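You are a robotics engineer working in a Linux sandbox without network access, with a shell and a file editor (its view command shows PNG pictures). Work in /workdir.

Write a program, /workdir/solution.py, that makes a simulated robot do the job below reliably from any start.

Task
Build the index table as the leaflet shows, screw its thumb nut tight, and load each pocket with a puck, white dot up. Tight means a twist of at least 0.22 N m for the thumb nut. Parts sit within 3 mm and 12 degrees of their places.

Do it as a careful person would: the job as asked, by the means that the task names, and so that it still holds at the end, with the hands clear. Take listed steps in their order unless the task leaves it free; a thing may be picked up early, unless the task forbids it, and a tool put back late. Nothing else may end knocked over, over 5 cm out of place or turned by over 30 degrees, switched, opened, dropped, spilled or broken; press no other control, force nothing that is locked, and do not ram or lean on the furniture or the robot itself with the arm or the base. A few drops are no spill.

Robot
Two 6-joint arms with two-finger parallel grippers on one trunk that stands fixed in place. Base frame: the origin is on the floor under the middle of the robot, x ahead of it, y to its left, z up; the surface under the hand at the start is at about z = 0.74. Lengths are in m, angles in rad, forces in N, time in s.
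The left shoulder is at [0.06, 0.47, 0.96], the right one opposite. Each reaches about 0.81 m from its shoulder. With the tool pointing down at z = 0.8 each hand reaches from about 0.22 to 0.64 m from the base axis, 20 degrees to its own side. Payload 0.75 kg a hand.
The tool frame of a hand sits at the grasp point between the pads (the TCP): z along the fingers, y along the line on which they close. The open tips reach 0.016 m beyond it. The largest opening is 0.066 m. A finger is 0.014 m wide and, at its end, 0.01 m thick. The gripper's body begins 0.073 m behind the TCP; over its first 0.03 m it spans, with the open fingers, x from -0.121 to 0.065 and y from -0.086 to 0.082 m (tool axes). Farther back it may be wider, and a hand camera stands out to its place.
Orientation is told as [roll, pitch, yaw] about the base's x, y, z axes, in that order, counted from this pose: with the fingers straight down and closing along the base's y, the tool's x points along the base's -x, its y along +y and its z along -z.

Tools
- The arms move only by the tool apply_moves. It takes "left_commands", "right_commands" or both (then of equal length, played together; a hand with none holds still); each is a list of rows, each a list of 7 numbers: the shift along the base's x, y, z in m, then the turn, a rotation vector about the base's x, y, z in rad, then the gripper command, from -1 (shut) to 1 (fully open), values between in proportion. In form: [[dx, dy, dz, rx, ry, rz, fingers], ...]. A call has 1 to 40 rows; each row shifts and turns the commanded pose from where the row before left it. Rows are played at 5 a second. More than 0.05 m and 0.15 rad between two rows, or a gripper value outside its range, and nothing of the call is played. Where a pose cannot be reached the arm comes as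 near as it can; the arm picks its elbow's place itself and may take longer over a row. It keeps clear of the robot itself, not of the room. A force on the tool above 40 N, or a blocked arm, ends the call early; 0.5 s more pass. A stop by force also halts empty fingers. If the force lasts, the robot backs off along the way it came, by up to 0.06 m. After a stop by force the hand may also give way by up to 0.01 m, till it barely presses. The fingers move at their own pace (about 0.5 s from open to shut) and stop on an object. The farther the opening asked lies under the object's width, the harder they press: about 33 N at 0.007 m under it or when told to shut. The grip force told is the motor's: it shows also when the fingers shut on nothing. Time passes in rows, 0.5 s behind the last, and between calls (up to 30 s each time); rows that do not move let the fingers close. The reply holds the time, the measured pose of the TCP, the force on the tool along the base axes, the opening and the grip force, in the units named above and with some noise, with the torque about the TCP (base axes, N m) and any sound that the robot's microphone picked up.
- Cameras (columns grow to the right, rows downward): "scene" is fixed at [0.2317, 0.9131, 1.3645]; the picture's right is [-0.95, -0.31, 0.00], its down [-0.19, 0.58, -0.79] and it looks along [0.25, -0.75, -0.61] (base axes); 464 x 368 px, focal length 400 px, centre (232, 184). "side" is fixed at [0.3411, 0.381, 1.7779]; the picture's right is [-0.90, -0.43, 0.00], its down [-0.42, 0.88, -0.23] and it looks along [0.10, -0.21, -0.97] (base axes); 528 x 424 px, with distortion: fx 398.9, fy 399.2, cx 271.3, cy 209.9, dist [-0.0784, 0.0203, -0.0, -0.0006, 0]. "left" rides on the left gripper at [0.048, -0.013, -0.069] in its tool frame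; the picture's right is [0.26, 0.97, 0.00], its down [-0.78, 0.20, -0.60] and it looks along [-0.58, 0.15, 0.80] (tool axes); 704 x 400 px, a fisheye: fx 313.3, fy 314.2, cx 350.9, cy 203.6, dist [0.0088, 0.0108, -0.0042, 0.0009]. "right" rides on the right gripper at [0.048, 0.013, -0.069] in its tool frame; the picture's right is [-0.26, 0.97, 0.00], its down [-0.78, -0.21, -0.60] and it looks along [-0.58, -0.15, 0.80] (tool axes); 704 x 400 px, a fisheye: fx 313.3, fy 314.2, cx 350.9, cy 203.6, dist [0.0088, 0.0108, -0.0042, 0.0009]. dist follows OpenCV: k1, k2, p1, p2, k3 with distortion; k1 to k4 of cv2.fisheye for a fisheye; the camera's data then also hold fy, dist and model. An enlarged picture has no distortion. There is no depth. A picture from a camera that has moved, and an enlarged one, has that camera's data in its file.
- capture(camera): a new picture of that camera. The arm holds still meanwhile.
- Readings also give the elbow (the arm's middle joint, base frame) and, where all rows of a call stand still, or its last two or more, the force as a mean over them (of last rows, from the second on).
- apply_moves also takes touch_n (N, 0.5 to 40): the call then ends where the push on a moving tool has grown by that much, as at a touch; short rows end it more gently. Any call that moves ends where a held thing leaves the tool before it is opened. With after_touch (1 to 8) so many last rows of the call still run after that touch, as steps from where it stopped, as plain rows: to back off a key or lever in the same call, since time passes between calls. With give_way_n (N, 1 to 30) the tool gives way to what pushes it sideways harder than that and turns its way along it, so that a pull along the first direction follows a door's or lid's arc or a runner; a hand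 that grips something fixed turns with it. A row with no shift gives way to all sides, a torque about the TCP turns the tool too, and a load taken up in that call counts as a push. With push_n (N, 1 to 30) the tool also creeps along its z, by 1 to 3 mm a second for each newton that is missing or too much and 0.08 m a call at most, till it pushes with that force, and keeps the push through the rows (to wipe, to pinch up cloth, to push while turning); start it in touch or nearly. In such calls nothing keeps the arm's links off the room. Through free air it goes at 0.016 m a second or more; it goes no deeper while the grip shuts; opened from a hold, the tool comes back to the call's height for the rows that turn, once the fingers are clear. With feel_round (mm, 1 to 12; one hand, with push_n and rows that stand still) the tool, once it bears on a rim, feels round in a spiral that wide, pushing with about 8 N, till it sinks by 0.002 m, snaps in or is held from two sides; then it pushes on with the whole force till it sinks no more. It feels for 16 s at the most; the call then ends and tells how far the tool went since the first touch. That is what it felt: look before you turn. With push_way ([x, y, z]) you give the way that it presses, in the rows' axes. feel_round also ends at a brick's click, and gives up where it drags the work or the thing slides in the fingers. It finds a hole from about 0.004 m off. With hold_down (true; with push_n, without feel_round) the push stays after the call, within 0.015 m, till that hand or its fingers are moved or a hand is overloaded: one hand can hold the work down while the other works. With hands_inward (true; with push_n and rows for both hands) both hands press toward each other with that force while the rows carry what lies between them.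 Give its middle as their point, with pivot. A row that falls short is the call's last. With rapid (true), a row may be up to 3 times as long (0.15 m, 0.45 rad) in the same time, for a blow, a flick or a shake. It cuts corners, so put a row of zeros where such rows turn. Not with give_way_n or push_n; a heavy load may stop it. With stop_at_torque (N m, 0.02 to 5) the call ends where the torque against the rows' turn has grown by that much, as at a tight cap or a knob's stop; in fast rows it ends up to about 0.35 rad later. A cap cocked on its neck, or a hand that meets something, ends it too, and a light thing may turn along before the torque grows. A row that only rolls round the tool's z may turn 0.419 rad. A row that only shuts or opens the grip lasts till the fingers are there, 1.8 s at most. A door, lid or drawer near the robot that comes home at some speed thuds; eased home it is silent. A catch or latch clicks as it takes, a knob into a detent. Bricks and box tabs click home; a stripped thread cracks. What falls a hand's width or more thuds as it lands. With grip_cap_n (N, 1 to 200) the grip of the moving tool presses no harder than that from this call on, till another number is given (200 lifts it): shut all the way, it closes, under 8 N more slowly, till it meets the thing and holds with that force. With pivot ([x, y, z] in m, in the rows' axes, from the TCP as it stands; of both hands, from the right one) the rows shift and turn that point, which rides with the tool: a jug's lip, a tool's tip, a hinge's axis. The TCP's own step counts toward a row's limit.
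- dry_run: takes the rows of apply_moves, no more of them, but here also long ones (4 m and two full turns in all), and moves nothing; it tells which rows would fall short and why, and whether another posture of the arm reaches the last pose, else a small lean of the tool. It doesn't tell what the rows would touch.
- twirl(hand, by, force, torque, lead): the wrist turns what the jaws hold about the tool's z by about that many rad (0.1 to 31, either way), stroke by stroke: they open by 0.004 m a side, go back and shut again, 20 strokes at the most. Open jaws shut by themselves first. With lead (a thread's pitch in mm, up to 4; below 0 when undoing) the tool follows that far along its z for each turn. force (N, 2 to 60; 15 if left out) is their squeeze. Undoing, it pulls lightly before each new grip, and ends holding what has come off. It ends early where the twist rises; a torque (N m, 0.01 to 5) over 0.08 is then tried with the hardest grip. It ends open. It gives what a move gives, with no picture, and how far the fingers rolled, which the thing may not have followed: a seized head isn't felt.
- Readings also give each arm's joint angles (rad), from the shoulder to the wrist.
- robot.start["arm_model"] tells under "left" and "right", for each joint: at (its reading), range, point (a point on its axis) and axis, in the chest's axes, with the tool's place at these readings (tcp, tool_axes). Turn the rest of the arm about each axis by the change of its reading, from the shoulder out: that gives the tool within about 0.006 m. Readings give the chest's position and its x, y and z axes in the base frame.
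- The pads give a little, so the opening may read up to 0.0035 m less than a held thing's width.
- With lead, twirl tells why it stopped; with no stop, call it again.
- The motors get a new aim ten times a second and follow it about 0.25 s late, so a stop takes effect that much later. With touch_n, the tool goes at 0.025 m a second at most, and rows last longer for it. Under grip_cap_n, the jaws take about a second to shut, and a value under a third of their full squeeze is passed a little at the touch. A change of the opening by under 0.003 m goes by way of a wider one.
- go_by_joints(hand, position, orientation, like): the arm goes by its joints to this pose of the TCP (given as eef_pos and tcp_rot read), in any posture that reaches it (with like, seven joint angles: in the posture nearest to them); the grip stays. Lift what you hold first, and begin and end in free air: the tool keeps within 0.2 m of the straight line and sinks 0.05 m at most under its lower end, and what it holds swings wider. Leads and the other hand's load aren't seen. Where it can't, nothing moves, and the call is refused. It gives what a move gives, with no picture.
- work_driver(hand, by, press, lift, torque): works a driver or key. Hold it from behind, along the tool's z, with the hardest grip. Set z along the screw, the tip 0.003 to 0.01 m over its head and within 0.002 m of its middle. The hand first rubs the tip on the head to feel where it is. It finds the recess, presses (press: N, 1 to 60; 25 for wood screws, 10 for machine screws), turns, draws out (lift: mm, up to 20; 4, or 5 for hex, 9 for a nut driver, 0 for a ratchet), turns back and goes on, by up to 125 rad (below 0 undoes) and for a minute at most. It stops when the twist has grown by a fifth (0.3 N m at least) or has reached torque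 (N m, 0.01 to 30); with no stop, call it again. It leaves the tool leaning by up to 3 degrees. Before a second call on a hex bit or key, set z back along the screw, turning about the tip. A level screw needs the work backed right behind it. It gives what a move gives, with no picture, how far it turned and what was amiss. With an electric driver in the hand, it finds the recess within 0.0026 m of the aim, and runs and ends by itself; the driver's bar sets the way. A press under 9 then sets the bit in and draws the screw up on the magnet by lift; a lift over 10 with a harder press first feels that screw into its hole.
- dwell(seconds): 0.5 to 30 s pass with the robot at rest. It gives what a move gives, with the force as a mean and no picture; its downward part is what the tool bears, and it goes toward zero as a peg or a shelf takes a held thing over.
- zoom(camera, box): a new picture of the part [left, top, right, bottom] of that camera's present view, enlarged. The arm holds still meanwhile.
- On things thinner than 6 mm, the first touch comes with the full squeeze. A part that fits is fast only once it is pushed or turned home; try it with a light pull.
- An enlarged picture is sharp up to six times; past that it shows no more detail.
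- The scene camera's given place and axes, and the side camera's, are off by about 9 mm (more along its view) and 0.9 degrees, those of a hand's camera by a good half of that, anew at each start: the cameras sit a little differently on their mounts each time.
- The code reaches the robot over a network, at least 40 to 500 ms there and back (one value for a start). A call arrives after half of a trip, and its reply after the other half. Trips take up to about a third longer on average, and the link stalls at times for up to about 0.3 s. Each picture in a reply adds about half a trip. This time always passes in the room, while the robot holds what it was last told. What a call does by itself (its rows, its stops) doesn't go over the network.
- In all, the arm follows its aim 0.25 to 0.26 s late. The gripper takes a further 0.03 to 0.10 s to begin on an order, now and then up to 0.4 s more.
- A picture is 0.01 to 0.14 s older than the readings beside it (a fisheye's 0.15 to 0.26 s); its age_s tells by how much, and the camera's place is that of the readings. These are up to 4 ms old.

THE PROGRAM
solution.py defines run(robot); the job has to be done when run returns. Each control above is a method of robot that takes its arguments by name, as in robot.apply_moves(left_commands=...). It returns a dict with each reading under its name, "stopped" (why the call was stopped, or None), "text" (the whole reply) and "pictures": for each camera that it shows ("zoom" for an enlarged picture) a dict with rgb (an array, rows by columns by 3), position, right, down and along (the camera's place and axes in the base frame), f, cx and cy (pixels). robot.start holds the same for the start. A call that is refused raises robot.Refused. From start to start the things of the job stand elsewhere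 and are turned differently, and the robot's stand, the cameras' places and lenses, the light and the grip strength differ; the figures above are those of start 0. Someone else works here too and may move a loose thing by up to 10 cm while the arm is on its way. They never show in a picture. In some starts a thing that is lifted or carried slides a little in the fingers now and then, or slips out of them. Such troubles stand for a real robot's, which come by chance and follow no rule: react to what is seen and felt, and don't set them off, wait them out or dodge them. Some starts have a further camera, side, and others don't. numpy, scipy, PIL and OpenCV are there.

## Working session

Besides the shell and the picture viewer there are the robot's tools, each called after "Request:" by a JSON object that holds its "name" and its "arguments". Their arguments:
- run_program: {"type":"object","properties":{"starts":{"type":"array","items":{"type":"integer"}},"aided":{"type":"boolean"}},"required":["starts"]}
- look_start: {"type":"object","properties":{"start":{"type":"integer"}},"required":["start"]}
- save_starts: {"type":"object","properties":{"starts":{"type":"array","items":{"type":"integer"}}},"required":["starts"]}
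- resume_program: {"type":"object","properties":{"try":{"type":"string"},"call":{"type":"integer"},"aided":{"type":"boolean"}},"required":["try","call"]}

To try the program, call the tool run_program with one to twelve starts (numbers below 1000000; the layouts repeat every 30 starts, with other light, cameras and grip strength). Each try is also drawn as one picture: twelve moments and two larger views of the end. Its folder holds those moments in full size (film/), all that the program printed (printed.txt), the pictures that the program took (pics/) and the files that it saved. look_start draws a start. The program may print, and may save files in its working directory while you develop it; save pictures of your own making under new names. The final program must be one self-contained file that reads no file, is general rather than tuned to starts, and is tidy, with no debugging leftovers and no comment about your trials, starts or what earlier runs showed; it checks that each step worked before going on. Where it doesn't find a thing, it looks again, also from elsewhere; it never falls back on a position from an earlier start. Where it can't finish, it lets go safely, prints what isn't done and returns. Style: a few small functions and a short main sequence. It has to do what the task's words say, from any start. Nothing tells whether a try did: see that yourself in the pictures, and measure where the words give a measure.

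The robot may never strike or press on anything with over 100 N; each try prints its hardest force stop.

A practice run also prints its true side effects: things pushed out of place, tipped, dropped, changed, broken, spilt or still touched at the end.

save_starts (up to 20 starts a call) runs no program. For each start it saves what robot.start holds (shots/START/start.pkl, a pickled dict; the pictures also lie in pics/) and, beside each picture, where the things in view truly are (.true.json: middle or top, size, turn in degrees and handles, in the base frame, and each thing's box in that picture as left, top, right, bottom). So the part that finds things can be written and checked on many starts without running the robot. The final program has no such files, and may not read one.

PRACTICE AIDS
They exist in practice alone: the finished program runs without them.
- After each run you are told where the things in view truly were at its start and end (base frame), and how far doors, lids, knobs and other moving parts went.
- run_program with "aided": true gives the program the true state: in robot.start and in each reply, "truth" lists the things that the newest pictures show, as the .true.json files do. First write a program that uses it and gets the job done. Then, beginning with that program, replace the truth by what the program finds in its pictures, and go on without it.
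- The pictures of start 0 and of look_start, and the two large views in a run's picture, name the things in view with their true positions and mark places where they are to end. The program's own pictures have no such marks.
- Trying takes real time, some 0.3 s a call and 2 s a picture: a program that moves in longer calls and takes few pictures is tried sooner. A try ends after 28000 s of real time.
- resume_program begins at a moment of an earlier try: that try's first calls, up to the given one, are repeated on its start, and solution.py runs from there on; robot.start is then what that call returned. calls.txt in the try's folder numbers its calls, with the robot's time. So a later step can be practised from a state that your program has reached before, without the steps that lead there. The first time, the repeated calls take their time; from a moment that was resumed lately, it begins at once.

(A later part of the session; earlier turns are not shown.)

```bash
cd /workdir; ls; wc -l src/*.py; cat src/a_math.py src/b_shapes.py src/c_vision.py src/d_models.py
```

```text
dev
pics
runs
shots
solution.py
src
start0
  153 src/a_math.py
   76 src/b_shapes.py
  140 src/c_vision.py
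  108 src/d_models.py
  189 src/e_arm.py
  117 src/f_finding.py
  113 src/g_calib.py
  130 src/h_cell.py
  106 src/i_survey.py
  133 src/j_grips.py
  250 src/k_handling.py
   94 src/l_nut.py
   65 src/z_main.py
 1674 total
"""Builds the index table, tightens its thumb nut and loads its four pockets.

Each arm first calibrates itself and its hand camera on the table's base. Parts are found by colour,
measured by fitting their edges in enlarged pictures, and measured again in the hand and in place.
"""
import itertools
from dataclasses import dataclass, replace

import cv2
import numpy as np
from scipy.optimize import least_squares
from scipy.spatial import KDTree
from scipy.spatial.transform import Rotation

TABLE = 0.74
UP = np.array([0.0, 0.0, 1.0])
TURN = 2 * np.pi


class Trouble(Exception):
    """A step that did not work."""


class Stopped(Trouble):
    """A move that the robot ended early."""


# ---------------------------------------------------------------- poses

def rotation(vector):
    return cv2.Rodrigues(np.array(vector, float))[0]


def rotvec(matrix):
    return Rotation.from_matrix(matrix[:3, :3]).as_rotvec()


def pose(position=(0, 0, 0), matrix=np.eye(3)):
    result = np.eye(4)
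    result[:3, :3], result[:3, 3] = matrix[:3, :3], position
    return result


def spin(angle):
    return pose(matrix=rotation([0, 0, angle]))


def pitch(angle):
    return pose(matrix=rotation([0, angle, 0]))


def upright(x, y, z, yaw=0.0):
    return pose((x, y, z), spin(yaw))


def raised(frame, height):
    return pose(height * UP) @ frame


def nudged(frame, step):
    """The frame shifted by step[:3] and turned about its own origin by step[3:]."""
    return pose(frame[:3, 3] + step[:3], rotation(step[3:]) @ frame[:3, :3])


def difference(frame, other):
    """The step that nudges other onto frame."""
    return np.r_[frame[:3, 3] - other[:3, 3], rotvec(frame[:3, :3] @ other[:3, :3].T)]


def inverse(frame):
    return pose(-frame[:3, 3] @ frame[:3, :3], frame[:3, :3].T)


def apply(frame, points):
    return np.asarray(points, float) @ frame[:3, :3].T + frame[:3, 3]


def length(vector):
    return np.linalg.norm(vector, axis=-1)


def unit(vector):
    return vector / (length(vector)[..., None] + 1e-12)


def wrap(angle, period=TURN):
    return (angle + period / 2) % period - period / 2


def yaw_of(frame):
    """The turn about the vertical that is left when the frame's tilt is taken out."""
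    return np.arctan2(frame[1, 0] - frame[0, 1], frame[0, 0] + frame[1, 1])


def tilt_of(frame):
    return np.arccos(np.clip(frame[2, 2], -1, 1))


def apart(frame, other):
    return length(frame[:2, 3] - other[:2, 3])


def facing(azimuth, lean):
    """Tool orientation: fingers down, leaning toward the azimuth, closing on a level line."""
    return spin(azimuth) @ pitch(np.pi - lean)


def swung(swing, azimuth):
    """Tool orientation: fingers down at that azimuth, then turned by a level rotation vector."""
    return pose(matrix=rotation(swing)) @ facing(azimuth, 0)


# ---------------------------------------------------------------- kinematics

ELBOW, FOREARM, HAND = np.array([0.05955, 0, 0.3]), 0.3, 0.1997
UPPER_ARM, CROOK = length(ELBOW), np.arctan2(ELBOW[0], ELBOW[2])
LOWEST = np.array([-2.9, -1.7, 0.1, -2.9, 0.15, -2.95])
HIGHEST = np.array([2.9, 1.2, 3.0, 2.9, 2.15, 2.95])


def links(shoulder, q):
    """The frames of the six joints and of the tool."""
    steps = [pose(shoulder, spin(q[0])), pitch(q[1]), pose(ELBOW, pitch(q[2])),
             pose(FOREARM * UP, spin(q[3])), pitch(q[4]), spin(q[5]), pose(HAND * UP)]
    return list(itertools.accumulate(steps, np.matmul))


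def forward(shoulder, q):
    return links(shoulder, q)[-1]


def jacobian(shoulder, q, point):
    frames = links(shoulder, q)[:6]
    axes = np.array([frame[:3, k] for frame, k in zip(frames, (2, 1, 1, 2, 1, 2))])
    return np.vstack([np.cross(axes, [point - frame[:3, 3] for frame in frames]).T, axes.T])


def wrist_of(tool):
    return tool[:3, 3] - HAND * tool[:3, 2]


def backward(shoulder, tool):
    """Joint angles for a tool pose, elbow up; the arm is stretched where the pose is too far."""
    x, y, z = wrist_of(tool) - shoulder
    reach = np.hypot(x, y)
    cosine = (reach ** 2 + z ** 2 - UPPER_ARM ** 2 - FOREARM ** 2) / (2 * UPPER_ARM * FOREARM)
    bend = np.arccos(np.clip(cosine, -1, 1))
    waist = np.arctan2(y, x)
    upper = np.arctan2(reach, z) - np.arctan2(FOREARM * np.sin(bend), UPPER_ARM + FOREARM * np.cos(bend))
    w = (spin(waist) @ pitch(upper + bend))[:3, :3].T @ tool[:3, :3]
    return np.array([waist, upper - CROOK, bend + CROOK, np.arctan2(w[1, 2], w[0, 2]),
                     np.arccos(np.clip(w[2, 2], -1, 1)), np.arctan2(w[2, 1], -w[2, 0])])


# ---------------------------------------------------------------- shapes
# An edge is a row of nine numbers: a point, its tangent, and a direction from which it can be seen.

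TOP, OUTSIDE, INSIDE, BEVEL = (0, 1), (1, 0), (-1, 0), (1, 1)


def curve(points, z, seen=TOP):
    """Edges along a level line of points that runs anticlockwise round the material."""
    points = np.asarray(points, float)
    middle, along = (points[1:] + points[:-1]) / 2, unit(np.diff(points, axis=0))
    one = np.ones(len(middle))
    return np.c_[middle, z * one, along, 0 * one, seen[0] * along[:, 1], -seen[0] * along[:, 0], seen[1] * one]


def arc(radius, centre=(0, 0), start=0.0, end=TURN, count=48):
    angles = np.linspace(start, end, count + 1)
    return np.add(centre, radius * np.c_[np.cos(angles), np.sin(angles)])


def ring(radius, z, seen=TOP, centre=(0, 0), count=48):
    return curve(arc(radius, centre, count=count), z, seen)


def path(corners, step=0.002):
    corners = np.array(corners, float)
    sides = [np.linspace(a, b, int(length(b - a) / step) + 1, endpoint=False) for a, b in zip(corners, corners[1:])]
    return np.vstack(sides + [corners[-1]])


def rings(*profile):
    """Rings for (radius, z) or (radius, z, seen) in millimetres."""
    return np.vstack([ring(r / 1000, z / 1000, *seen, count=int(np.clip(3 * r, 20, 72))) for r, z, *seen in profile])


def box(x0, x1, y0, y1, z, seen=TOP, step=0.002):
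    return curve(path([(x0, y0), (x1, y0), (x1, y1), (x0, y1), (x0, y0)], step), z, seen)


def riser(x, y, z0, z1, seen=UP, step=0.002):
    heights = np.arange(z0 + step / 2, z1, step)
    return np.array([[x, y, z, 0, 0, 1, *seen] for z in heights]).reshape(-1, 9)


def placed(frame, edges):
    return np.c_[apply(frame, edges[:, :3]), edges[:, 3:6] @ frame[:3, :3].T, edges[:, 6:] @ frame[:3, :3].T]


def fourfold(*edges):
    return np.vstack([placed(spin(k * TURN / 4), np.vstack(edges)) for k in range(4)])


class Shape:
    """Fixed edges and upright cylinders (x, y, radius, bottom, top); cores hide edges but have no outline."""

    def __init__(self, edges, cylinders=(), cores=()):
        self.edges, self.cylinders, self.solids = np.vstack(edges), cylinders, [*cylinders, *cores]

    def seen_from(self, eye):
        edges = [self.edges]
        for x, y, radius, bottom, top in self.cylinders:
            away = eye[:2] - (x, y)
            half = np.arccos(min(radius / length(away), 1))
            for angle in np.arctan2(away[1], away[0]) + np.array([-half, half]) if half else ():
                edges.append(riser(x + radius * np.cos(angle), y + radius * np.sin(angle), bottom, top))
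        edges = np.vstack(edges)
        sight = eye - edges[:, :3]
        seen = (unit(sight) * edges[:, 6:]).sum(1) > 0.05
        for x, y, radius, bottom, top in self.solids:
            offset = edges[:, :2] - (x, y)
            nearest = -(offset * sight[:, :2]).sum(1) / (length(sight[:, :2]) ** 2 + 1e-12)
            enters, leaves = (np.maximum(z - edges[:, 2], 0) / np.maximum(sight[:, 2], 1e-6) for z in (bottom, top))
            nearest = np.clip(nearest, enters, leaves)
            seen &= (leaves < 1e-4) | (length(offset + nearest[:, None] * sight[:, :2]) > radius - 3e-4)
        return edges[seen]


# ---------------------------------------------------------------- pictures

FINGER = np.array([(-0.0018, 0, 0.0151), (0.008, 0, 0.0151), (-0.0018, 0.002, 0.0151), (0.008, 0.002, 0.0151),
                   (-0.027, 0.007, -0.055), (0.022, 0.007, -0.055), (-0.027, 0.032, -0.055), (0.022, 0.032, -0.055)])


def project(lens, points):
    """Pixels of points that are given in the camera's frame."""
    if lens.get('model') == 'fisheye':
        angle = np.arctan2(length(points[..., :2]), points[..., 2])
        angle = angle * np.polyval([*lens['dist'][::-1], 1], np.minimum(angle, 1.5) ** 2)
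        flat = unit(points[..., :2]) * angle[..., None]
    else:
        flat = points[..., :2] / np.maximum(points[..., 2:], 1e-3)
    return flat * [lens['f'], lens.get('fy', lens['f'])] + [lens['cx'], lens['cy']]


class View:
    """A picture from a hand's camera, with the arm's joint angles and opening at that moment."""

    def __init__(self, arm, picture, with_fingers=False):
        self.arm, self.gap, self.lens, self.rgb = arm, arm.gap, picture, picture['rgb']
        self.focus = np.array([picture['f'], picture.get('fy', picture['f'])])
        self.centre = np.array([picture['cx'], picture['cy']])
        axes = Rotation.from_matrix(np.c_[picture['right'], picture['down'], picture['along']]).as_matrix()
        self.joints = backward(arm.shoulder, pose(picture['position'], axes) @ inverse(arm.given_mount))
        smooth = cv2.GaussianBlur(self.rgb.astype(np.float32), (0, 0), 1.1)
        total = smooth.sum(2, keepdims=True) + 45
        self.features = np.concatenate([np.log(total), 1.5 * smooth / total], 2)
        self.free = np.ones(total.shape[:2], np.uint8) if with_fingers else self.beside_fingers(arm.gap)

    def tool(self):
        return forward(self.arm.shoulder, self.joints + self.arm.offsets)

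    def camera(self):
        return self.tool() @ self.arm.mount

    def project(self, points):
        return project(self.lens, points)

    def beside_fingers(self, gap, margin=0.0006):
        """Ones where the picture is not hidden by the fingers."""
        free = np.ones(self.rgb.shape[:2], np.uint8)
        corners = np.vstack([FINGER + margin * np.array(s) for s in itertools.product((-1, 1), repeat=3)])
        if self.lens.get('model') == 'fisheye':
            rows, columns = np.indices(free.shape)
            free[np.hypot(columns - self.centre[0], rows - self.centre[1]) > 1.05 * self.focus[0]] = 0
        for side in (-1, 1):
            points = apply(inverse(self.arm.mount), (corners + [0, gap / 2, 0]) * [1, side, 1])
            pixels = self.project(points)
            cv2.fillConvexPoly(free, cv2.convexHull(np.clip(pixels, -3e4, 3e4).astype(np.int32)), 0)
        return free

    def sample(self, image, pixels):
        pixels = np.atleast_2d(np.clip(pixels, -9, 9999)).astype(np.float32)
        return cv2.remap(image, pixels[..., 0], pixels[..., 1], cv2.INTER_LINEAR)

    def outline(self, shape, frame, masked=True):
        """Where the shape's edges lie in the picture: points (camera frame), pixels and normals."""
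        edges = placed(frame, shape.seen_from(inverse(frame)[:3, 3]))
        pixels = self.project(edges[:, :3])
        normals = unit(self.project(edges[:, :3] + 1e-5 * edges[:, 3:6]) - pixels)[:, ::-1] * [1, -1]
        keep = ((pixels > 4) & (pixels < np.array(self.free.shape[::-1]) - 5)).all(1)
        if masked and keep.any():
            keep &= self.sample(self.free, pixels[None])[0] > 0
        return edges[keep, :3], pixels[keep], normals[keep]

    def edge_offsets(self, pixels, normals, reach):
        """Edges along each normal: their distances and steepnesses."""
        steps = np.arange(-reach - 2, reach + 2.5)
        along = normals[:, None, ::-1] * [1, -1]
        line = pixels[:, None] + steps[None, :, None] * normals[:, None]
        profile = sum(self.sample(self.features, line + k * along) for k in (-1.5, 0, 1.5)) / 3
        slope = length(profile[:, 2:] - profile[:, :-2]) / 2
        before, here, after = slope[:, :-2], slope[:, 1:-1], slope[:, 2:]
        peak = (here >= before) & (here > after)
        shift = np.where(peak, 0.5 * (before - after) / np.minimum(before - 2 * here + after, -1e-9), 0)
        return steps[2:-2] + shift, peak * here

    def directions(self, shrink):
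        """A small picture of edge directions, as doubled angles."""
        small = cv2.resize(self.features, None, fx=1 / shrink, fy=1 / shrink, interpolation=cv2.INTER_AREA)
        field = ((cv2.Sobel(small, -1, 1, 0) + 1j * cv2.Sobel(small, -1, 0, 1)) ** 2).sum(2) / 64
        field *= cv2.resize(cv2.erode(self.free, np.ones((9, 9))), field.shape[::-1]) / (abs(field) + 0.03 ** 2)
        return cv2.GaussianBlur(np.dstack([field.real, field.imag]).astype(np.float32), (0, 0), 0.8)


def slide(view, shape, frames, reach, shrink=4):
    """Slides each frame (camera frame) across the picture to where its edges fit best; the best first."""
    margin = int(reach * view.focus[0] / length(frames[0][:3, 3]) / shrink) + 1
    field = view.directions(shrink)
    padded = cv2.copyMakeBorder(field, margin, margin, margin, margin, cv2.BORDER_CONSTANT)
    results = []
    for frame in frames:
        _, pixels, normals = view.outline(shape, frame, masked=False)
        if len(pixels) < 10:
            continue
        template = np.zeros_like(field)
        columns, rows = np.minimum((pixels / shrink).astype(int), np.array(field.shape[1::-1]) - 1).T
        np.add.at(template, (rows, columns), np.c_[normals[:, 0] ** 2 - normals[:, 1] ** 2, 2 * normals.prod(1)])
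        _, score, _, best = cv2.minMaxLoc(cv2.matchTemplate(padded, template, cv2.TM_CCORR))
        middle = np.median(pixels, 0) - view.centre
        old, new = (unit(np.r_[p / view.focus, 1]) for p in (middle, middle + shrink * (np.array(best) - margin)))
        results.append((score / len(pixels), pose(matrix=rotation(np.cross(old, new))) @ frame))
    return [frame for _, frame in sorted(results, key=lambda result: -result[0])]


def edge_pull(view, camera, shape, frame, width, masked=True):
    """How the picture's edges pull on the frame: weighted normal equations, and each edge's match."""
    points, pixels, normals = view.outline(shape, inverse(camera) @ frame, masked)
    if len(points) < 8:
        return np.zeros((6, 6)), np.zeros(6), np.zeros(8)
    offsets, steepness = view.edge_offsets(pixels, normals, int(3 * width) + 1)
    nearness = np.exp(-0.5 * (offsets / width) ** 2)
    likely = nearness * steepness ** 2 / (steepness ** 2 + 0.06 ** 2)
    target = offsets[np.arange(len(points)), likely.argmax(1)]
    weight = likely.max(1) / (likely.max(1) + 0.1) / (1 + width) ** 2 * min(1, 100 / len(points))
    match = (nearness * steepness ** 2 / (steepness ** 2 + 0.012 ** 2)).max(1)
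    push = normals * view.focus / points[:, 2:]
    push = np.c_[push, -(push * points[:, :2]).sum(1) / points[:, 2]] @ camera[:3, :3].T
    slopes = np.c_[push, np.cross(apply(camera, points) - frame[:3, 3], push)]
    return slopes.T @ (slopes * weight[:, None]), slopes.T @ (weight * target), match


def refine(sights, shape, frame, prior, spread, widths=(6, 4, 3, 2, 1.5), masked=True, pivot=(0, 0, 0)):
    """Fits a frame to the edges in (view, camera pose) pairs; returns it, its match and its information.

    The spread tells how far the pivot, a point of the shape, may shift and turn from the prior.
    """
    lever = np.eye(6)
    lever[:3, 3:] = np.cross(np.eye(3), prior[:3, :3] @ pivot).T
    stiffness = lever.T @ np.diag(1 / np.square(spread)) @ lever
    for width in np.repeat(widths, 3):
        pulls = [edge_pull(view, camera, shape, frame, width, masked) for view, camera in sights]
        information = sum(pull[0] for pull in pulls)
        force = sum(pull[1] for pull in pulls) + stiffness @ difference(prior, frame)
        frame = nudged(frame, np.linalg.solve(information + stiffness, force))
    return frame, np.concatenate([pull[2] for pull in pulls]).mean(), information


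# ---------------------------------------------------------------- the things of the job
# The base's frame lies on the table under the housing, with x toward the motor's shaft.
# A part's frame lies in the middle of its underside.

SCREWS = [(x, y) for x in (-0.063, 0.093) for y in (-0.058, 0.073)]
MARKS = Shape([box(-0.03, 0.06, -0.065, -0.047, 0.012, step=0.003),
               *[ring(0.00215, 0.0147, centre=screw, count=16) for screw in SCREWS]])
BASE = Shape([MARKS.edges, box(-0.075, 0.105, -0.07, 0.085, 0.0115, step=0.008), rings((17.8, 35.5), (23.5, 36.2))],
             [(0, 0, 0.0237, 0.012, 0.035)])
POCKET = 0.0557 * np.sqrt([0.5, 0.5])


def finger_shape(gap):
    lines = [((-0.0018, 0, 0.0151), (0.008, 0, 0.0151)), ((-0.0018, 0, 0.0151), (-0.0145, 0.0035, -0.02)),
             ((0.008, 0.002, 0.0151), (0.0121, 0.0107, -0.005))]
    edges = []
    for line, side in itertools.product(lines, (-1, 1)):
        a, b = np.add(line, [0, gap / 2, 0]) * [1, side, 1]
        edges += [[*point, *unit(b - a), 0, 0, -1] for point in np.linspace(a, b, 22)[1:-1]]
    return Shape(edges)


def crank_shape():
    body = arc(0.0259, start=0.77, end=TURN - 0.77)
    hollow = arc(0.0361, (0.05, 0), np.pi + 0.52, np.pi - 0.52, 16)
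    arm = np.vstack([path([(0.024, -0.0091), (0.0355, -0.0075)])[:-1], arc(0.0075, (0.0355, 0), -1.57, 1.57, 12),
                     path([(0.0355, 0.0075), (0.024, 0.0091)])[1:]])
    hole = np.vstack([arc(0.0052, start=0.9, end=TURN - 0.9, count=16), path([(0.0032, -0.003), (0.0032, 0.003)], 0.001)])
    return Shape([curve(body, 0.014), curve(body, 0.0003, OUTSIDE), curve(hollow, 0.014), curve(arm, 0.0053),
                  ring(0.0029, 0.0133, centre=(0.0355, 0), count=14), rings((10.2, 27.5)), curve(hole, 0.0275)],
                 [(0, 0, 0.0102, 0.014, 0.0275)], [(-0.004, 0, 0.018, 0, 0.014)])


def cross_shape():
    slot = [path([(0.0355, -0.0032), (0.015, -0.0032)]), path([(0.015, 0.0032), (0.0355, 0.0032)])]
    tips = [arc(0.0356, start=a, end=a + 0.155, count=3) for a in (0.09, -0.245)]
    hollow = arc(0.0266, (0.0354, 0.0354), -1.6, -3.11, 20)
    quarter = [curve(line, 0.008) for line in (*slot, *tips, hollow)] + [curve(hollow, 0.0003, OUTSIDE)]
    return Shape([fourfold(*quarter), rings((12.6, 21.8)), box(-0.0063, 0.0063, -0.0063, 0.0063, 0.0218)],
                 [(0, 0, 0.0126, 0.008, 0.0218)])


def spindle_shape():
    corner = [riser(0.006, 0.006, 0.028, 0.0915, seen, 0.003) for seen in ((1, 0, 0), (0, 1, 0))]
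    flat = [curve(path([(half, -half), (half, half)], 0.0015), z, seen)
            for half, z, seen in ((0.006, 0.028, OUTSIDE), (0.006, 0.0915, (1, 0.6)), (0.0045, 0.094, OUTSIDE))]
    turned = rings((7.5, 1, OUTSIDE), (10.5, 24.3, OUTSIDE), (10.4, 28), (4, 109.5, (1, 1.3)), (3, 111))
    return Shape([fourfold(*corner, *flat), turned],
                 [(0, 0, 0.0039, 0.094, 0.1095), (0, 0, 0.0105, 0.024, 0.028), (0, 0, 0.0075, 0.001, 0.024)],
                 [(0, 0, 0.006, 0.028, 0.0915)])


def turned_shape(radius, height, *profile):
    return Shape([rings(*profile)], [(0, 0, radius, 0, height)])


@dataclass(eq=False)
class Kind:
    """A kind of part. Its bulk is a few upright cylinders (x, radius, height); the last one is gripped."""
    name: str
    shape: Shape
    colour: str
    face: tuple          # inner and outer radius and height of a ring that shows the colour
    bulk: list
    tips: float          # how far over the underside the fingertips end
    period: float = 0    # the turn after which it looks the same; 0 if round
    count: int = 1

    def __post_init__(self):
        self.radius = max(x + radius for x, radius, _ in self.bulk)
        self.width, self.height = 2 * self.bulk[-1][1], self.bulk[-1][2]


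BEARING = Kind('ball bearing', turned_shape(0.0175, 0.0103, (14.2, 10.8), (10.2, 10.7), (8.3, 11), (7.6, 10),
                                            (17.5, 10.3, BEVEL), (17.5, 0.6, OUTSIDE)),
               'red', (0.0112, 0.0132, 0.0107), [(0, 0.0175, 0.011)], 0.0045)
SPINDLE = Kind('spindle', spindle_shape(), None, None, [(0, 0.0105, 0.028), (0, 0.006, 0.111)], 0.07, TURN / 4)
CRANK = Kind('drive crank', crank_shape(), 'green', (0.007, 0.016, 0.02),
             [(0, 0.026, 0.014), (0.0355, 0.0075, 0.0135), (0, 0.0102, 0.0275)], 0.0165, TURN)
CROSS = Kind('geneva cross', cross_shape(), 'yellow', (0.01, 0.02, 0.015),
             [(0, 0.0356, 0.008), (0, 0.0126, 0.022)], 0.011, TURN / 4)
SLEEVE = Kind('spacer sleeve', turned_shape(0.014, 0.0155, (9.8, 16), (8.8, 15), (13.5, 16), (14, 15.5, BEVEL),
                                            (14, 0.5, OUTSIDE)),
              'black', (0.0105, 0.013, 0.016), [(0, 0.014, 0.016)], 0.004)
DISC = Kind('index disc', Shape([rings((83.5, 12), (83.5, 0.3, OUTSIDE), (18.1, 28)),
                                 fourfold(ring(0.02, 0.012, centre=POCKET, count=32)),
                                 box(-0.0063, 0.0063, -0.0063, 0.0063, 0.028)], [(0, 0, 0.018, 0.012, 0.028)]),
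            'red', (0.04, 0.08, 0.012), [(0, 0.0835, 0.012), (0, 0.018, 0.028)], 0.015, TURN / 4)
WASHER = Kind('clamp washer', turned_shape(0.017, 0.0075, (5.3, 8), (4.3, 7), (16.5, 8), (17, 7.5, BEVEL), (17, 0.5, OUTSIDE)),
              'blue', (0.007, 0.015, 0.008), [(0, 0.017, 0.008)], 0.0015)
NUT = Kind('thumb nut', Shape([rings((4.3, 19.3), (5, 20), (17.5, 20))], [(0, 0, 0.0178, 0.008, 0.019)]),
           'black', (0.006, 0.016, 0.02), [(0, 0.018, 0.02)], 0.005)
PUCK = Kind('work puck', turned_shape(0.019, 0.018, (9, 19.1), (18, 19), (19, 18, BEVEL), (19, 1, OUTSIDE)),
            'black', (0.0105, 0.017, 0.019), [(0, 0.019, 0.019)], 0.0085, count=4)
KINDS = (BEARING, SPINDLE, CRANK, CROSS, SLEEVE, DISC, WASHER, NUT, PUCK)
SOCKET_FLOOR, NUT_ON_THREAD, NUT_SEATED = 0.008, 0.1268, 0.119
BOARD = Kind('peg board', Shape([box(-0.167, 0.032, -0.035, 0.035, 0.007, step=0.005), rings((13.6, 27), (13.6, 7, OUTSIDE)),
                                 placed(pose(SOCKET_FLOOR * UP), SPINDLE.shape.edges)],
                                [(0, 0, 0.0136, 0.007, 0.027)], [(0, 0, 0.006, 0.027, 0.1)]), None, None, [(0, 0, 0)], 0)


@dataclass(eq=False)
class Thing:
    kind: Kind
    frame: np.ndarray
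    fitted: bool = False
```

```bash
cd /workdir; cat src/e_arm.py src/f_finding.py src/g_calib.py
```

```text
# ---------------------------------------------------------------- the arms

OPEN = 0.066
STIFFNESS = np.array([40, 100, 110, 30, 55, 11])


class Arm:
    """One arm, moved in true poses: its calibration and the give and friction of its joints are allowed for."""

    def __init__(self, robot, side):
        sign = 1 if side == 'left' else -1
        axes = [[0.2562 * sign, -0.7765, -0.5755], [0.9666, 0.206 * sign, 0.1525 * sign], [-0.001, -0.5955, 0.8034]]
        self.robot, self.side, self.sign = robot, side, sign
        self.shoulder = np.array([0.06, 0.47 * sign, 0.96])
        self.given_mount = pose([0.0477, -0.0122 * sign, -0.0698], Rotation.from_matrix(axes).as_matrix())
        self.mount, self.offsets = self.given_mount, np.zeros(6)
        self.trim, self.opening = np.zeros(6), OPEN
        self.lens = robot.start['pictures'][side]
        self.read(robot.start)
        self.aim = self.joints + self.lag(self.joints)

    def read(self, reply):
        axes = Rotation.from_euler('xyz', reply[self.side + '_tcp_rot']).as_matrix() @ np.diag([-1, 1, -1])
        self.joints = backward(self.shoulder, pose(reply[self.side + '_eef_pos'], axes))
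        self.gap, self.reply = reply[self.side + '_finger_gap'], reply

    def tool(self):
        return forward(self.shoulder, self.joints + self.offsets)

    def twist(self):
        """The torque of the roll joint, told as a clockwise torque about the upright."""
        along = forward(self.shoulder, self.joints)[:3, 2]
        return np.dot(self.reply[self.side + '_wrist_torque'], along) / along[2]

    def bearing_to(self, point):
        return np.arctan2(point[1] - self.shoulder[1], point[0] - self.shoulder[0])

    def reaches(self, tool, limit=0.588):
        if length(wrist_of(tool) - self.shoulder) > limit:
            return False
        q = backward(self.shoulder, tool)
        return (q > LOWEST).all() and (q < HIGHEST).all()

    def lifted(self, tool, height):
        """The tool raised to at least that height, and drawn in where it would be out of reach."""
        tool = raised(tool, max(0, height - tool[2, 3]))
        wrist = wrist_of(tool) - self.shoulder
        excess = length(wrist[:2]) - np.sqrt(max(0.595 ** 2 - wrist[2] ** 2, 0))
        return pose(np.r_[-max(excess, 0) * unit(wrist[:2]), 0]) @ tool

    def lag(self, q, way=0):
        """How far the command must lie ahead of each joint, against weight and, on its way, against friction."""
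        reach = UPPER_ARM * np.sin(q[1] + CROOK) + FOREARM * np.sin(q[1] + q[2]) - 0.26
        weight = np.array([0, -0.0105 - 0.048 * reach, -0.011, 0, 0, 0])
        friction = np.array([0.0035, 0.006 + 0.02 * reach, 0.005, 0.001, 0.001, 0.003])
        return weight + friction * way + self.trim

    def play(self, aims, **options):
        """Sends joint aims as rows."""
        rows, last = [], self.aim
        for aim in aims:
            step = difference(forward(self.shoulder, aim), forward(self.shoulder, last))
            count = int(max(length(step[:3]) / 0.047, length(step[3:]) / 0.14)) + 1
            tools = [forward(self.shoulder, q) for q in np.linspace(last, aim, count + 1)]
            rows += [[*difference(b, a).tolist(), 2 * self.opening / OPEN - 1] for a, b in zip(tools, tools[1:])]
            last = aim
        self.aim = last
        for first in range(0, len(rows), 40):
            self.read(self.robot.apply_moves(**{self.side + '_commands': rows[first:first + 40]}, **options))
            if self.reply['stopped']:
                self.trim = np.zeros(6)
                self.aim = self.joints + self.lag(self.joints)
                raise Stopped(f"the {self.side} arm was stopped: {self.reply['stopped']}")

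    def drive(self, goals, touching=False, force=0.0, rest=True, **options):
        """Moves through joint angles, pressing down with a force. In free air, what the lag model missed is allowed for."""
        if not touching:
            self.trim += self.aim - self.joints - self.lag(self.joints)
        aims, last, way = [], self.joints, 0
        for q in goals + goals[-1:] * 2 * rest:
            way = np.clip(way + (q - last) / 0.002, -1, 1)
            push = -force * jacobian(self.shoulder, q, forward(self.shoulder, q)[:3, 3])[2] / STIFFNESS
            aims.append(q + self.lag(q, way) + push)
            last = q
        self.play(aims + [last + self.lag(last) + push] * rest, **options)

    def dip(self, depth, roll, touching):
        """Lowers the tool by the shoulder alone, and rolls it."""
        step = np.array([0, depth / length(self.tool()[:2, 3] - self.shoulder[:2]), 0, 0, 0, roll])
        self.drive([self.joints + share * step for share in (0.3, 0.6, 0.85, 1)], touching)

    def relax(self):
        """Takes the strain out of the arm, so that it stays where it is when it lets go."""
        self.play([self.joints + self.lag(self.joints)])

    def line(self, start, end, pace=0.03):
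        """Tool poses on a straight line, with a gentle start and end."""
        ends = []
        for tool in (start, end):
            waist = self.bearing_to(wrist_of(tool))
            azimuth = waist + wrap(yaw_of(tool @ pitch(np.pi)) - waist)
            ends.append(np.r_[tool[:3, 3], rotvec(tool @ inverse(facing(azimuth, 0))), azimuth])
        step = ends[1] - ends[0]
        times = np.linspace(0, np.pi, int(max(length(step[:3]) / pace, length(step[3:]) / 0.085)) + 2)[1:]
        return [pose(v[:3], swung(v[3:6], v[6])) for v in ends[0] + np.outer(0.5 - 0.5 * np.cos(times), step)]

    def route(self, corners, pace=0.03):
        corners = [self.tool(), *corners]
        return [tool for a, b in zip(corners, corners[1:]) for tool in self.line(a, b, pace)]

    def joints_for(self, tool):
        return backward(self.shoulder, tool) - self.offsets

    def move(self, *corners, pace=0.03, touching=False, force=0.0, **options):
        self.drive([self.joints_for(tool) for tool in self.route(corners, pace)], touching, force, **options)

    def error_at(self, goal, spot):
        """How far a spot of the tool is from its place at the goal, and how the joints move it."""
        return (difference(goal @ pose(spot), self.tool() @ pose(spot)),
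                jacobian(self.shoulder, self.joints + self.offsets, apply(self.tool(), spot)))

    def correction(self, goal, spot, slack, movers, upward):
        """Joint steps toward the goal. Big joints that are within their slack stay, and the movers make up for them."""
        error, slopes = self.error_at(goal, spot)
        step, weights = self.joints_for(goal) - self.joints, np.array([1, 1, upward, 0.03, 0.03, 0.05])
        step[:3] *= abs(step[:3]) > slack
        step[movers] += np.linalg.lstsq(slopes[:, movers] * weights[:, None], (error - slopes @ step) * weights, rcond=None)[0]
        return step

    def settle(self, goal, across, height, spot=(0, 0, 0.012)):
        """Corrects the pose until a spot of the tool is in its place; returns what is left."""
        for ease in np.linspace(1, 1.7, 10):
            error, _ = self.error_at(goal, spot)
            if length(error[:2]) < across * ease and abs(error[2]) < height * ease and length(error[3:]) < 0.014 * ease:
                break
            slack = np.array([0.003, 0.001, 0.005] if abs(error[2]) > height * ease else [0.004, 0.006, 0.008]) * ease
            step = self.correction(goal, spot, slack, [3, 4, 5], 0.05)
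            self.drive([self.joints + step / 2, self.joints + step])
        return error

    def line_up(self, goal, spot, height, across):
        """Sets the arm at a height over the goal, so that a dip takes a spot of the tool there."""
        for ease in np.linspace(1, 1.7, 10):
            error, slopes = self.error_at(goal, spot)
            left, spare = error - slopes[:, 1] * error[2] / slopes[2, 1], -error[2] - height
            if length(left[:2]) < across * ease and length(left[3:]) < 0.014 * ease and -0.002 < spare < 0.004:
                break
            step = self.correction(goal, spot, np.array([0.004, 0, 0.008]) * ease, [1, 3, 4, 5], 1)
            step[1] += height / slopes[2, 1]
            step[1] *= not -0.003 < step[1] < 0.006
            self.drive([self.joints + step / 2, self.joints + step])
        note('  lined up', left * 1e3, round(spare * 1e3, 1))

    def grip(self, opening, **options):
        self.opening = opening
        self.play([self.aim] * 2, **options)

    def picture(self, take, **options):
        """A view taken while the arm is at rest."""
        for _ in range(4):
            view = View(self, take(), **options)
            moved = length(difference(view.tool(), self.tool())[:3])
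            self.joints = view.joints
            if moved < 0.0008:
                break
        return view

    def capture(self):
        return self.picture(lambda: self.robot.capture(camera=self.side)['pictures'][self.side])

    def zoom(self, point, radius, **options):
        """An enlarged view of a ball round a point."""
        seen = apply(inverse(self.tool() @ self.mount), point)
        half = np.clip(self.lens['f'] * np.arctan(radius / length(seen)), 60, 200)
        middle = np.clip(project(self.lens, seen), half, np.array(self.lens['rgb'].shape[1::-1]) - half)
        region = [int(v) for v in (*(middle - half), *(middle + half))]
        return self.picture(lambda: self.robot.zoom(camera=self.side, box=region)['pictures']['zoom'], **options)

    def view_pose(self, point, distance, sway=(0, 0), turn=0.0):
        """A pose that points at a point from a distance, leaning outward only as far as the reach asks."""
        bearing = self.bearing_to(point)
        for outward in sorted(np.arange(-0.6, 1.3, 0.03), key=abs):
            swing = apply(spin(bearing), [sway[1], -sway[0] - outward, 0])
            tool = pose(point, swung(swing, bearing + turn)) @ pose(-distance * UP)
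            if self.reaches(tool, 0.575) and self.reaches(raised(tool, 0.03)):
                return tool
        return None


# ---------------------------------------------------------------- finding things

HUES = dict(red=(5, 22), yellow=(45, 18), green=(130, 40), blue=(205, 30))
CELL = 0.0015


def balanced(view):
    """The picture in shares of the table's own colour, or of a grey as bright as most of the picture."""
    rgb = cv2.GaussianBlur(view.rgb.astype(np.float32), (0, 0), 0.7) + 1
    grey = rgb[(view.free > 0) & (np.ptp(rgb, axis=2) < 0.3 * rgb.max(2)) & (rgb.max(2) > 85)]
    table = np.median(grey, 0) if len(grey) > 500 else np.full(3, 170, np.float32)
    return rgb / table / max(1, 0.85 * float(np.percentile(rgb.max(2)[view.free > 0], 60) / table.max()))


def shows(colours, name):
    """How clearly balanced colours are the named one, from 0 to 1."""
    hue, saturation, value = np.moveaxis(cv2.cvtColor(colours.astype(np.float32), cv2.COLOR_RGB2HSV), -1, 0)
    if name == 'black':
        return np.clip((0.72 - value) / 0.2, 0, 1) * np.clip((0.55 - saturation) / 0.15, 0, 1)
    if name == 'grey':
        return np.clip((0.93 - value) / 0.15, 0, 1) * (value > 0.4) * (saturation < 0.2)
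    middle, width = HUES[name]
    return (abs(wrap(hue - middle, 360)) < width) * np.clip((saturation - 0.1) / 0.2, 0, 1) * (value > 0.25)


class Plan:
    """A view laid flat on a level plane over the table, within bounds (x0, x1, y0, y1)."""

    def __init__(self, view, bounds, height=0.012):
        grid = np.meshgrid(np.arange(*bounds[:2], CELL), np.arange(*bounds[2:], CELL), [TABLE + height], indexing='ij')
        self.points, camera = np.concatenate(grid, 2), view.camera()
        pixels = view.project(apply(inverse(camera), self.points))
        self.colours = view.sample(balanced(view), pixels)
        steep = unit(camera[:3, 3] - self.points)[..., 2] > 0.55
        self.known = (view.sample(cv2.erode(view.free, np.ones((5, 5))), pixels) * steep).astype(np.float32)

    def blobs(self, colour, inside, around):
        """How much more the colour shows within one mask than within another, at every point."""
        strength = (shows(self.colours, colour) * self.known).astype(np.float32)
        sums = [[cv2.filter2D(image, -1, (mask / mask.sum()).astype(np.float32), borderType=cv2.BORDER_CONSTANT)
                 for image in (strength, self.known)] for mask in (inside, around)]
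        (within, known), (outside, known_outside) = sums
        return (within / (known + 0.01) - 1.7 * outside / (known_outside + 0.01)) * (known > 0.65) * (known_outside > 0.45)

    def peaks(self, score, least, spacing=0.03):
        tops = (score == cv2.dilate(score, np.ones((int(spacing / CELL) | 1,) * 2))) & (score > least)
        return sorted(zip(score[tops], self.points[tops]), key=lambda peak: -peak[0])

    def spots(self, colour, radius, least):
        reach = np.arange(-int(radius / CELL) - 9, int(radius / CELL) + 10) * CELL
        distance = np.hypot(*np.meshgrid(reach, reach))
        return self.peaks(self.blobs(colour, distance < radius, abs(distance - radius - 0.009) < 0.004), least, 1.7 * radius)

    def boards(self):
        """Scores and likely middles of the peg board; the best first."""
        reach = np.arange(-80, 81) * CELL
        points, found = np.stack(np.meshgrid(reach, reach, [0], indexing='ij'), -1)[:, :, 0], []
        for yaw in np.radians(np.arange(-180, 0, 7.5)):
            beyond = (abs(apply(spin(-yaw), points)[..., :2]) - (0.1, 0.035)).max(2)
            found += self.peaks(self.blobs('grey', beyond < 0, abs(beyond - 0.01) < 0.006), 0.2, 0.1)[:1]
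        return sorted(found, key=lambda board: -board[0])


def colour_match(view, kind, frame):
    """The share of the part's face that has the right colour; only a puck has a white middle."""
    if kind.colour is None:
        return 1.0
    inner, outer, z = kind.face
    colours, seen = balanced(view), inverse(view.camera()) @ frame
    face = view.project(apply(seen, np.vstack([ring(r, z)[:, :3] for r in np.linspace(inner, outer, 3)])))[None]
    free = view.sample(view.free, face) > 0
    share = shows(view.sample(colours, face), kind.colour)[free].mean() if free.any() else 0
    if kind.colour == 'black':
        dot = view.sample(colours, view.project(apply(seen, ring(0.007, z)[:, :3]))[None])
        share *= (np.mean(dot.mean(2) > 0.8) > 0.6) == (kind is PUCK)
    return share


def share_in_sight(view, kind, frame):
    """The share of the part's edges that neither the fingers nor the picture's border hide."""
    seen = inverse(view.camera()) @ frame
    return len(view.outline(kind.shape, seen)[0]) / len(kind.shape.seen_from(inverse(seen)[:3, 3]))


def fit_part(view, kind, guesses, reach, spread):
    """The best (frame, match) for a part near the guesses."""
    camera, fits = view.camera(), [(guesses[0], 0)]
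    for frame in slide(view, kind.shape, [inverse(camera) @ guess for guess in guesses], reach)[:3]:
        frame = camera @ frame
        prior = min(guesses, key=lambda guess: length(difference(guess, frame)[2:] * [10, 1, 1, 1]))
        sight = frame[:3, 3] - camera[:3, 3]
        frame = pose(frame[:3, 3] + sight * (prior[2, 3] - frame[2, 3]) / min(sight[2], -0.02), prior)
        frame, match, _ = refine([(view, camera)], kind.shape, frame, frame, spread)
        doubt = min(1, colour_match(view, kind, frame) / 0.4) * min(1, share_in_sight(view, kind, frame) / 0.7)
        fits.append((frame, match * doubt))
    return max(fits, key=lambda fit: fit[1])


def identify(view, kinds, point):
    """Which of the kinds stands near the point, and how: (kind, frame, match)."""
    fits = []
    for kind in kinds:
        yaws = np.arange(0, kind.period or 0.1, 0.13)
        guesses = [upright(*point[:2], TABLE + z, yaw) for yaw in yaws for z in (0, 0.014)]
        fits.append((kind, *fit_part(view, kind, guesses, 0.02, [0.01, 0.01, 0.006, 0.01, 0.01, 0.2])))
    return max(fits, key=lambda fit: fit[2])


def fit_tilted(view, kind, frame):
    """The best (frame, match) for a part that may lean on something."""
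    swings = [apply(spin(angle), [tilt, 0, 0]) for tilt in (0.2, 0.45) for angle in np.arange(8) * TURN / 8]
    level = upright(*frame[:2, 3], TABLE + 0.005, yaw_of(frame))
    guesses = [nudged(level, np.r_[0, 0, 0, swing]) @ spin(yaw) for swing in [np.zeros(3), *swings]
               for yaw in ((-0.1, 0, 0.1) if kind.period else (0,))]
    return fit_part(view, kind, guesses, 0.012, [0.01, 0.01, 0.008, 0.15, 0.15, 0.2])


# ---------------------------------------------------------------- calibration

# Distance, outward and sideways lean, and turn of the hand for the views of the base.
CALIBRATION_VIEWS = [(0.24, 0, 0, 0), (0.2, 0.1, 0.3, 0.5), (0.2, 0.1, -0.3, -0.5), (0.16, 0.55, 0, 0),
                     (0.17, 0, 0, 1.2), (0.13, 0, 0, 0), (0.17, 0, 0, -1.2), (0.32, 0.3, 0, 0),
                     (0.22, 0.3, 0.35, -0.4), (0.22, 0.3, -0.35, 0.4), (0.26, 0, 0, 0.8), (0.26, 0, 0, -0.8)]


def best_fit(view, shape, guesses, reach, spread, tries=4, masked=True):
    """The best fit (frame in the camera's frame, match, information) from several guesses."""
    fits = [refine([(view, np.eye(4))], shape, frame, frame, spread, masked=masked)
            for frame in slide(view, shape, guesses, reach)[:tries]]
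    return max(fits, key=lambda fit: fit[1], default=(guesses[0], 0, np.zeros((6, 6))))


def whitener(information, floor):
    return np.linalg.cholesky(np.linalg.inv(np.linalg.inv(information + np.eye(6)) + np.diag(np.square(floor)))).T


def see_fingers(view):
    """The tool's frame as the camera sees it, from the edges of the open fingers."""
    given = inverse(view.arm.given_mount)
    guesses = [pose(given[:3, 3] * scale, given) for scale in np.arange(0.88, 1.13, 0.02)]
    shape, spread = finger_shape(view.gap), [0.01] * 3 + [0.006] * 3
    fits = [refine([(view, np.eye(4))], shape, frame, pose(frame[:3, 3], given), spread, (10, 6, 4, 3, 2, 1.5), False)
            for frame in slide(view, shape, guesses, 0.014)[:6]]
    return max(fits, key=lambda fit: fit[1])


def see_base(view, base, reach):
    """The base's frame as the camera sees it, if it is within reach of where it is thought to be."""
    guess = inverse(view.camera()) @ base
    spans = np.linspace(-1, 1, 5) * min(reach / 0.03, 1)
    guesses = [pose(guess[:3, 3] * (1 + 0.08 * a), guess @ spin(0.1 * b)) for a in spans for b in spans]
    spread = [0.02] * 3 + [0.06] * 3
    frame, match, _ = best_fit(view, BASE, guesses, reach, spread)
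    frame, marks_match, information = refine([(view, np.eye(4))], MARKS, frame, frame, spread, (3, 2, 1.5, 1))
    return frame, min(match, marks_match), information


def adjust(arms, base, sightings):
    """Fits joint offsets, camera mounts and the base's place to (view, frame, information, is_base) sightings."""
    weights = [whitener(information, [2e-4, 2e-4, 4e-4] + [0.002 if is_base else 0.02] * 3)
               for _, _, information, is_base in sightings]
    spread = np.tile([0.02] * 3 + [0.04] * 3 + [0.005] * 3 + [0.007] * 3, len(arms))

    def errors(x):
        for arm, part in zip(arms, x[3:].reshape(-1, 12)):
            arm.offsets, arm.mount = part[:6], nudged(arm.given_mount, part[6:])
        place = upright(x[0], x[1], TABLE, x[2])
        seen = [inverse(view.camera()) @ place if is_base else inverse(view.arm.mount) for view, _, _, is_base in sightings]
        return np.concatenate([x[3:] / spread] + [weight @ difference(frame, sighting[1])
                                                  for weight, frame, sighting in zip(weights, seen, sightings)])

    start = np.concatenate([base[:2, 3], [yaw_of(base)]]
                           + [np.r_[arm.offsets, difference(arm.mount, arm.given_mount)] for arm in arms])
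    x = least_squares(errors, start, loss='soft_l1', f_scale=2.5, x_scale=1e-3, max_nfev=25).x
    misfits = length(errors(x)[len(spread):].reshape(-1, 6))
    return upright(x[0], x[1], TABLE, x[2]), misfits


def spot_base(cell):
    """Finds the base roughly by its blue housing, and returns the first sighting of it."""
    arm = cell.arms[0]
    for y, x in itertools.product((0.17, 0.32, 0.02), (0.5, 0.42, 0.58)):
        arm.move(arm.view_pose((x, y, TABLE), 0.3))
        for _, point in Plan(arm.capture(), (0.3, 0.75, -0.2, 0.5), 0.03).spots('blue', 0.024, 0.3)[:3]:
            view = arm.zoom(point, 0.14)
            frame, match, information = see_base(view, upright(*point[:2], TABLE, -TURN / 4), 0.03)
            if match > 0.55:
                found = view.camera() @ frame
                return upright(*found[:2, 3], TABLE, yaw_of(found)), (view, frame, information, True)
    raise Trouble('the base was not found')


def calibrate(cell):
    """Measures each camera against its fingers, then each arm's joint offsets by looking at the base."""
    sightings = []
    for arm in cell.arms:
        cell.use(arm)
        for y in (0.25, 0.1, 0.35):
            arm.move(arm.view_pose((0.42, y * arm.sign - 0.05 * (arm.sign < 0), TABLE), 0.27))
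            view = arm.zoom(apply(arm.tool(), 0.005 * UP), 0.06, with_fingers=True)
            frame, match, information = see_fingers(view)
            if match > 0.8:
                break
        arm.mount = inverse(frame)
        sightings.append((view, frame, information, False))
        if cell.base is None:
            cell.base, sighting = spot_base(cell)
            sightings.append(sighting)
        seen = 0
        for distance, outward, sideways, turn in CALIBRATION_VIEWS:
            middle = apply(cell.base, (0.015, 0, 0.012))
            if seen >= 8 or not cell.look_from(arm, arm.view_pose(middle, distance, (outward, sideways), turn)):
                continue
            view = arm.zoom(middle, 0.115 if seen > 1 else 0.14)
            frame, match, information = see_base(view, cell.base, 0.012 if seen > 2 else 0.035)
            if match > 0.5:
                seen += 1
                sightings.append((view, frame, information, True))
                cell.base, _ = adjust(cell.arms, cell.base, sightings)
        if seen < 4:
            raise Trouble(f'the {arm.side} arm could not be calibrated')
    for k, (view, _, _, is_base) in enumerate(sightings):
        if is_base:
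            guess = inverse(view.camera()) @ cell.base
            frame, _, information = refine([(view, np.eye(4))], MARKS, guess, guess, [0.01] * 3 + [0.02] * 3, (3, 2, 1.5, 1))
            sightings[k] = (view, frame, information, True)
    cell.base, misfits = adjust(cell.arms, cell.base, sightings)
    note('calibrated', misfits.round(1))
```

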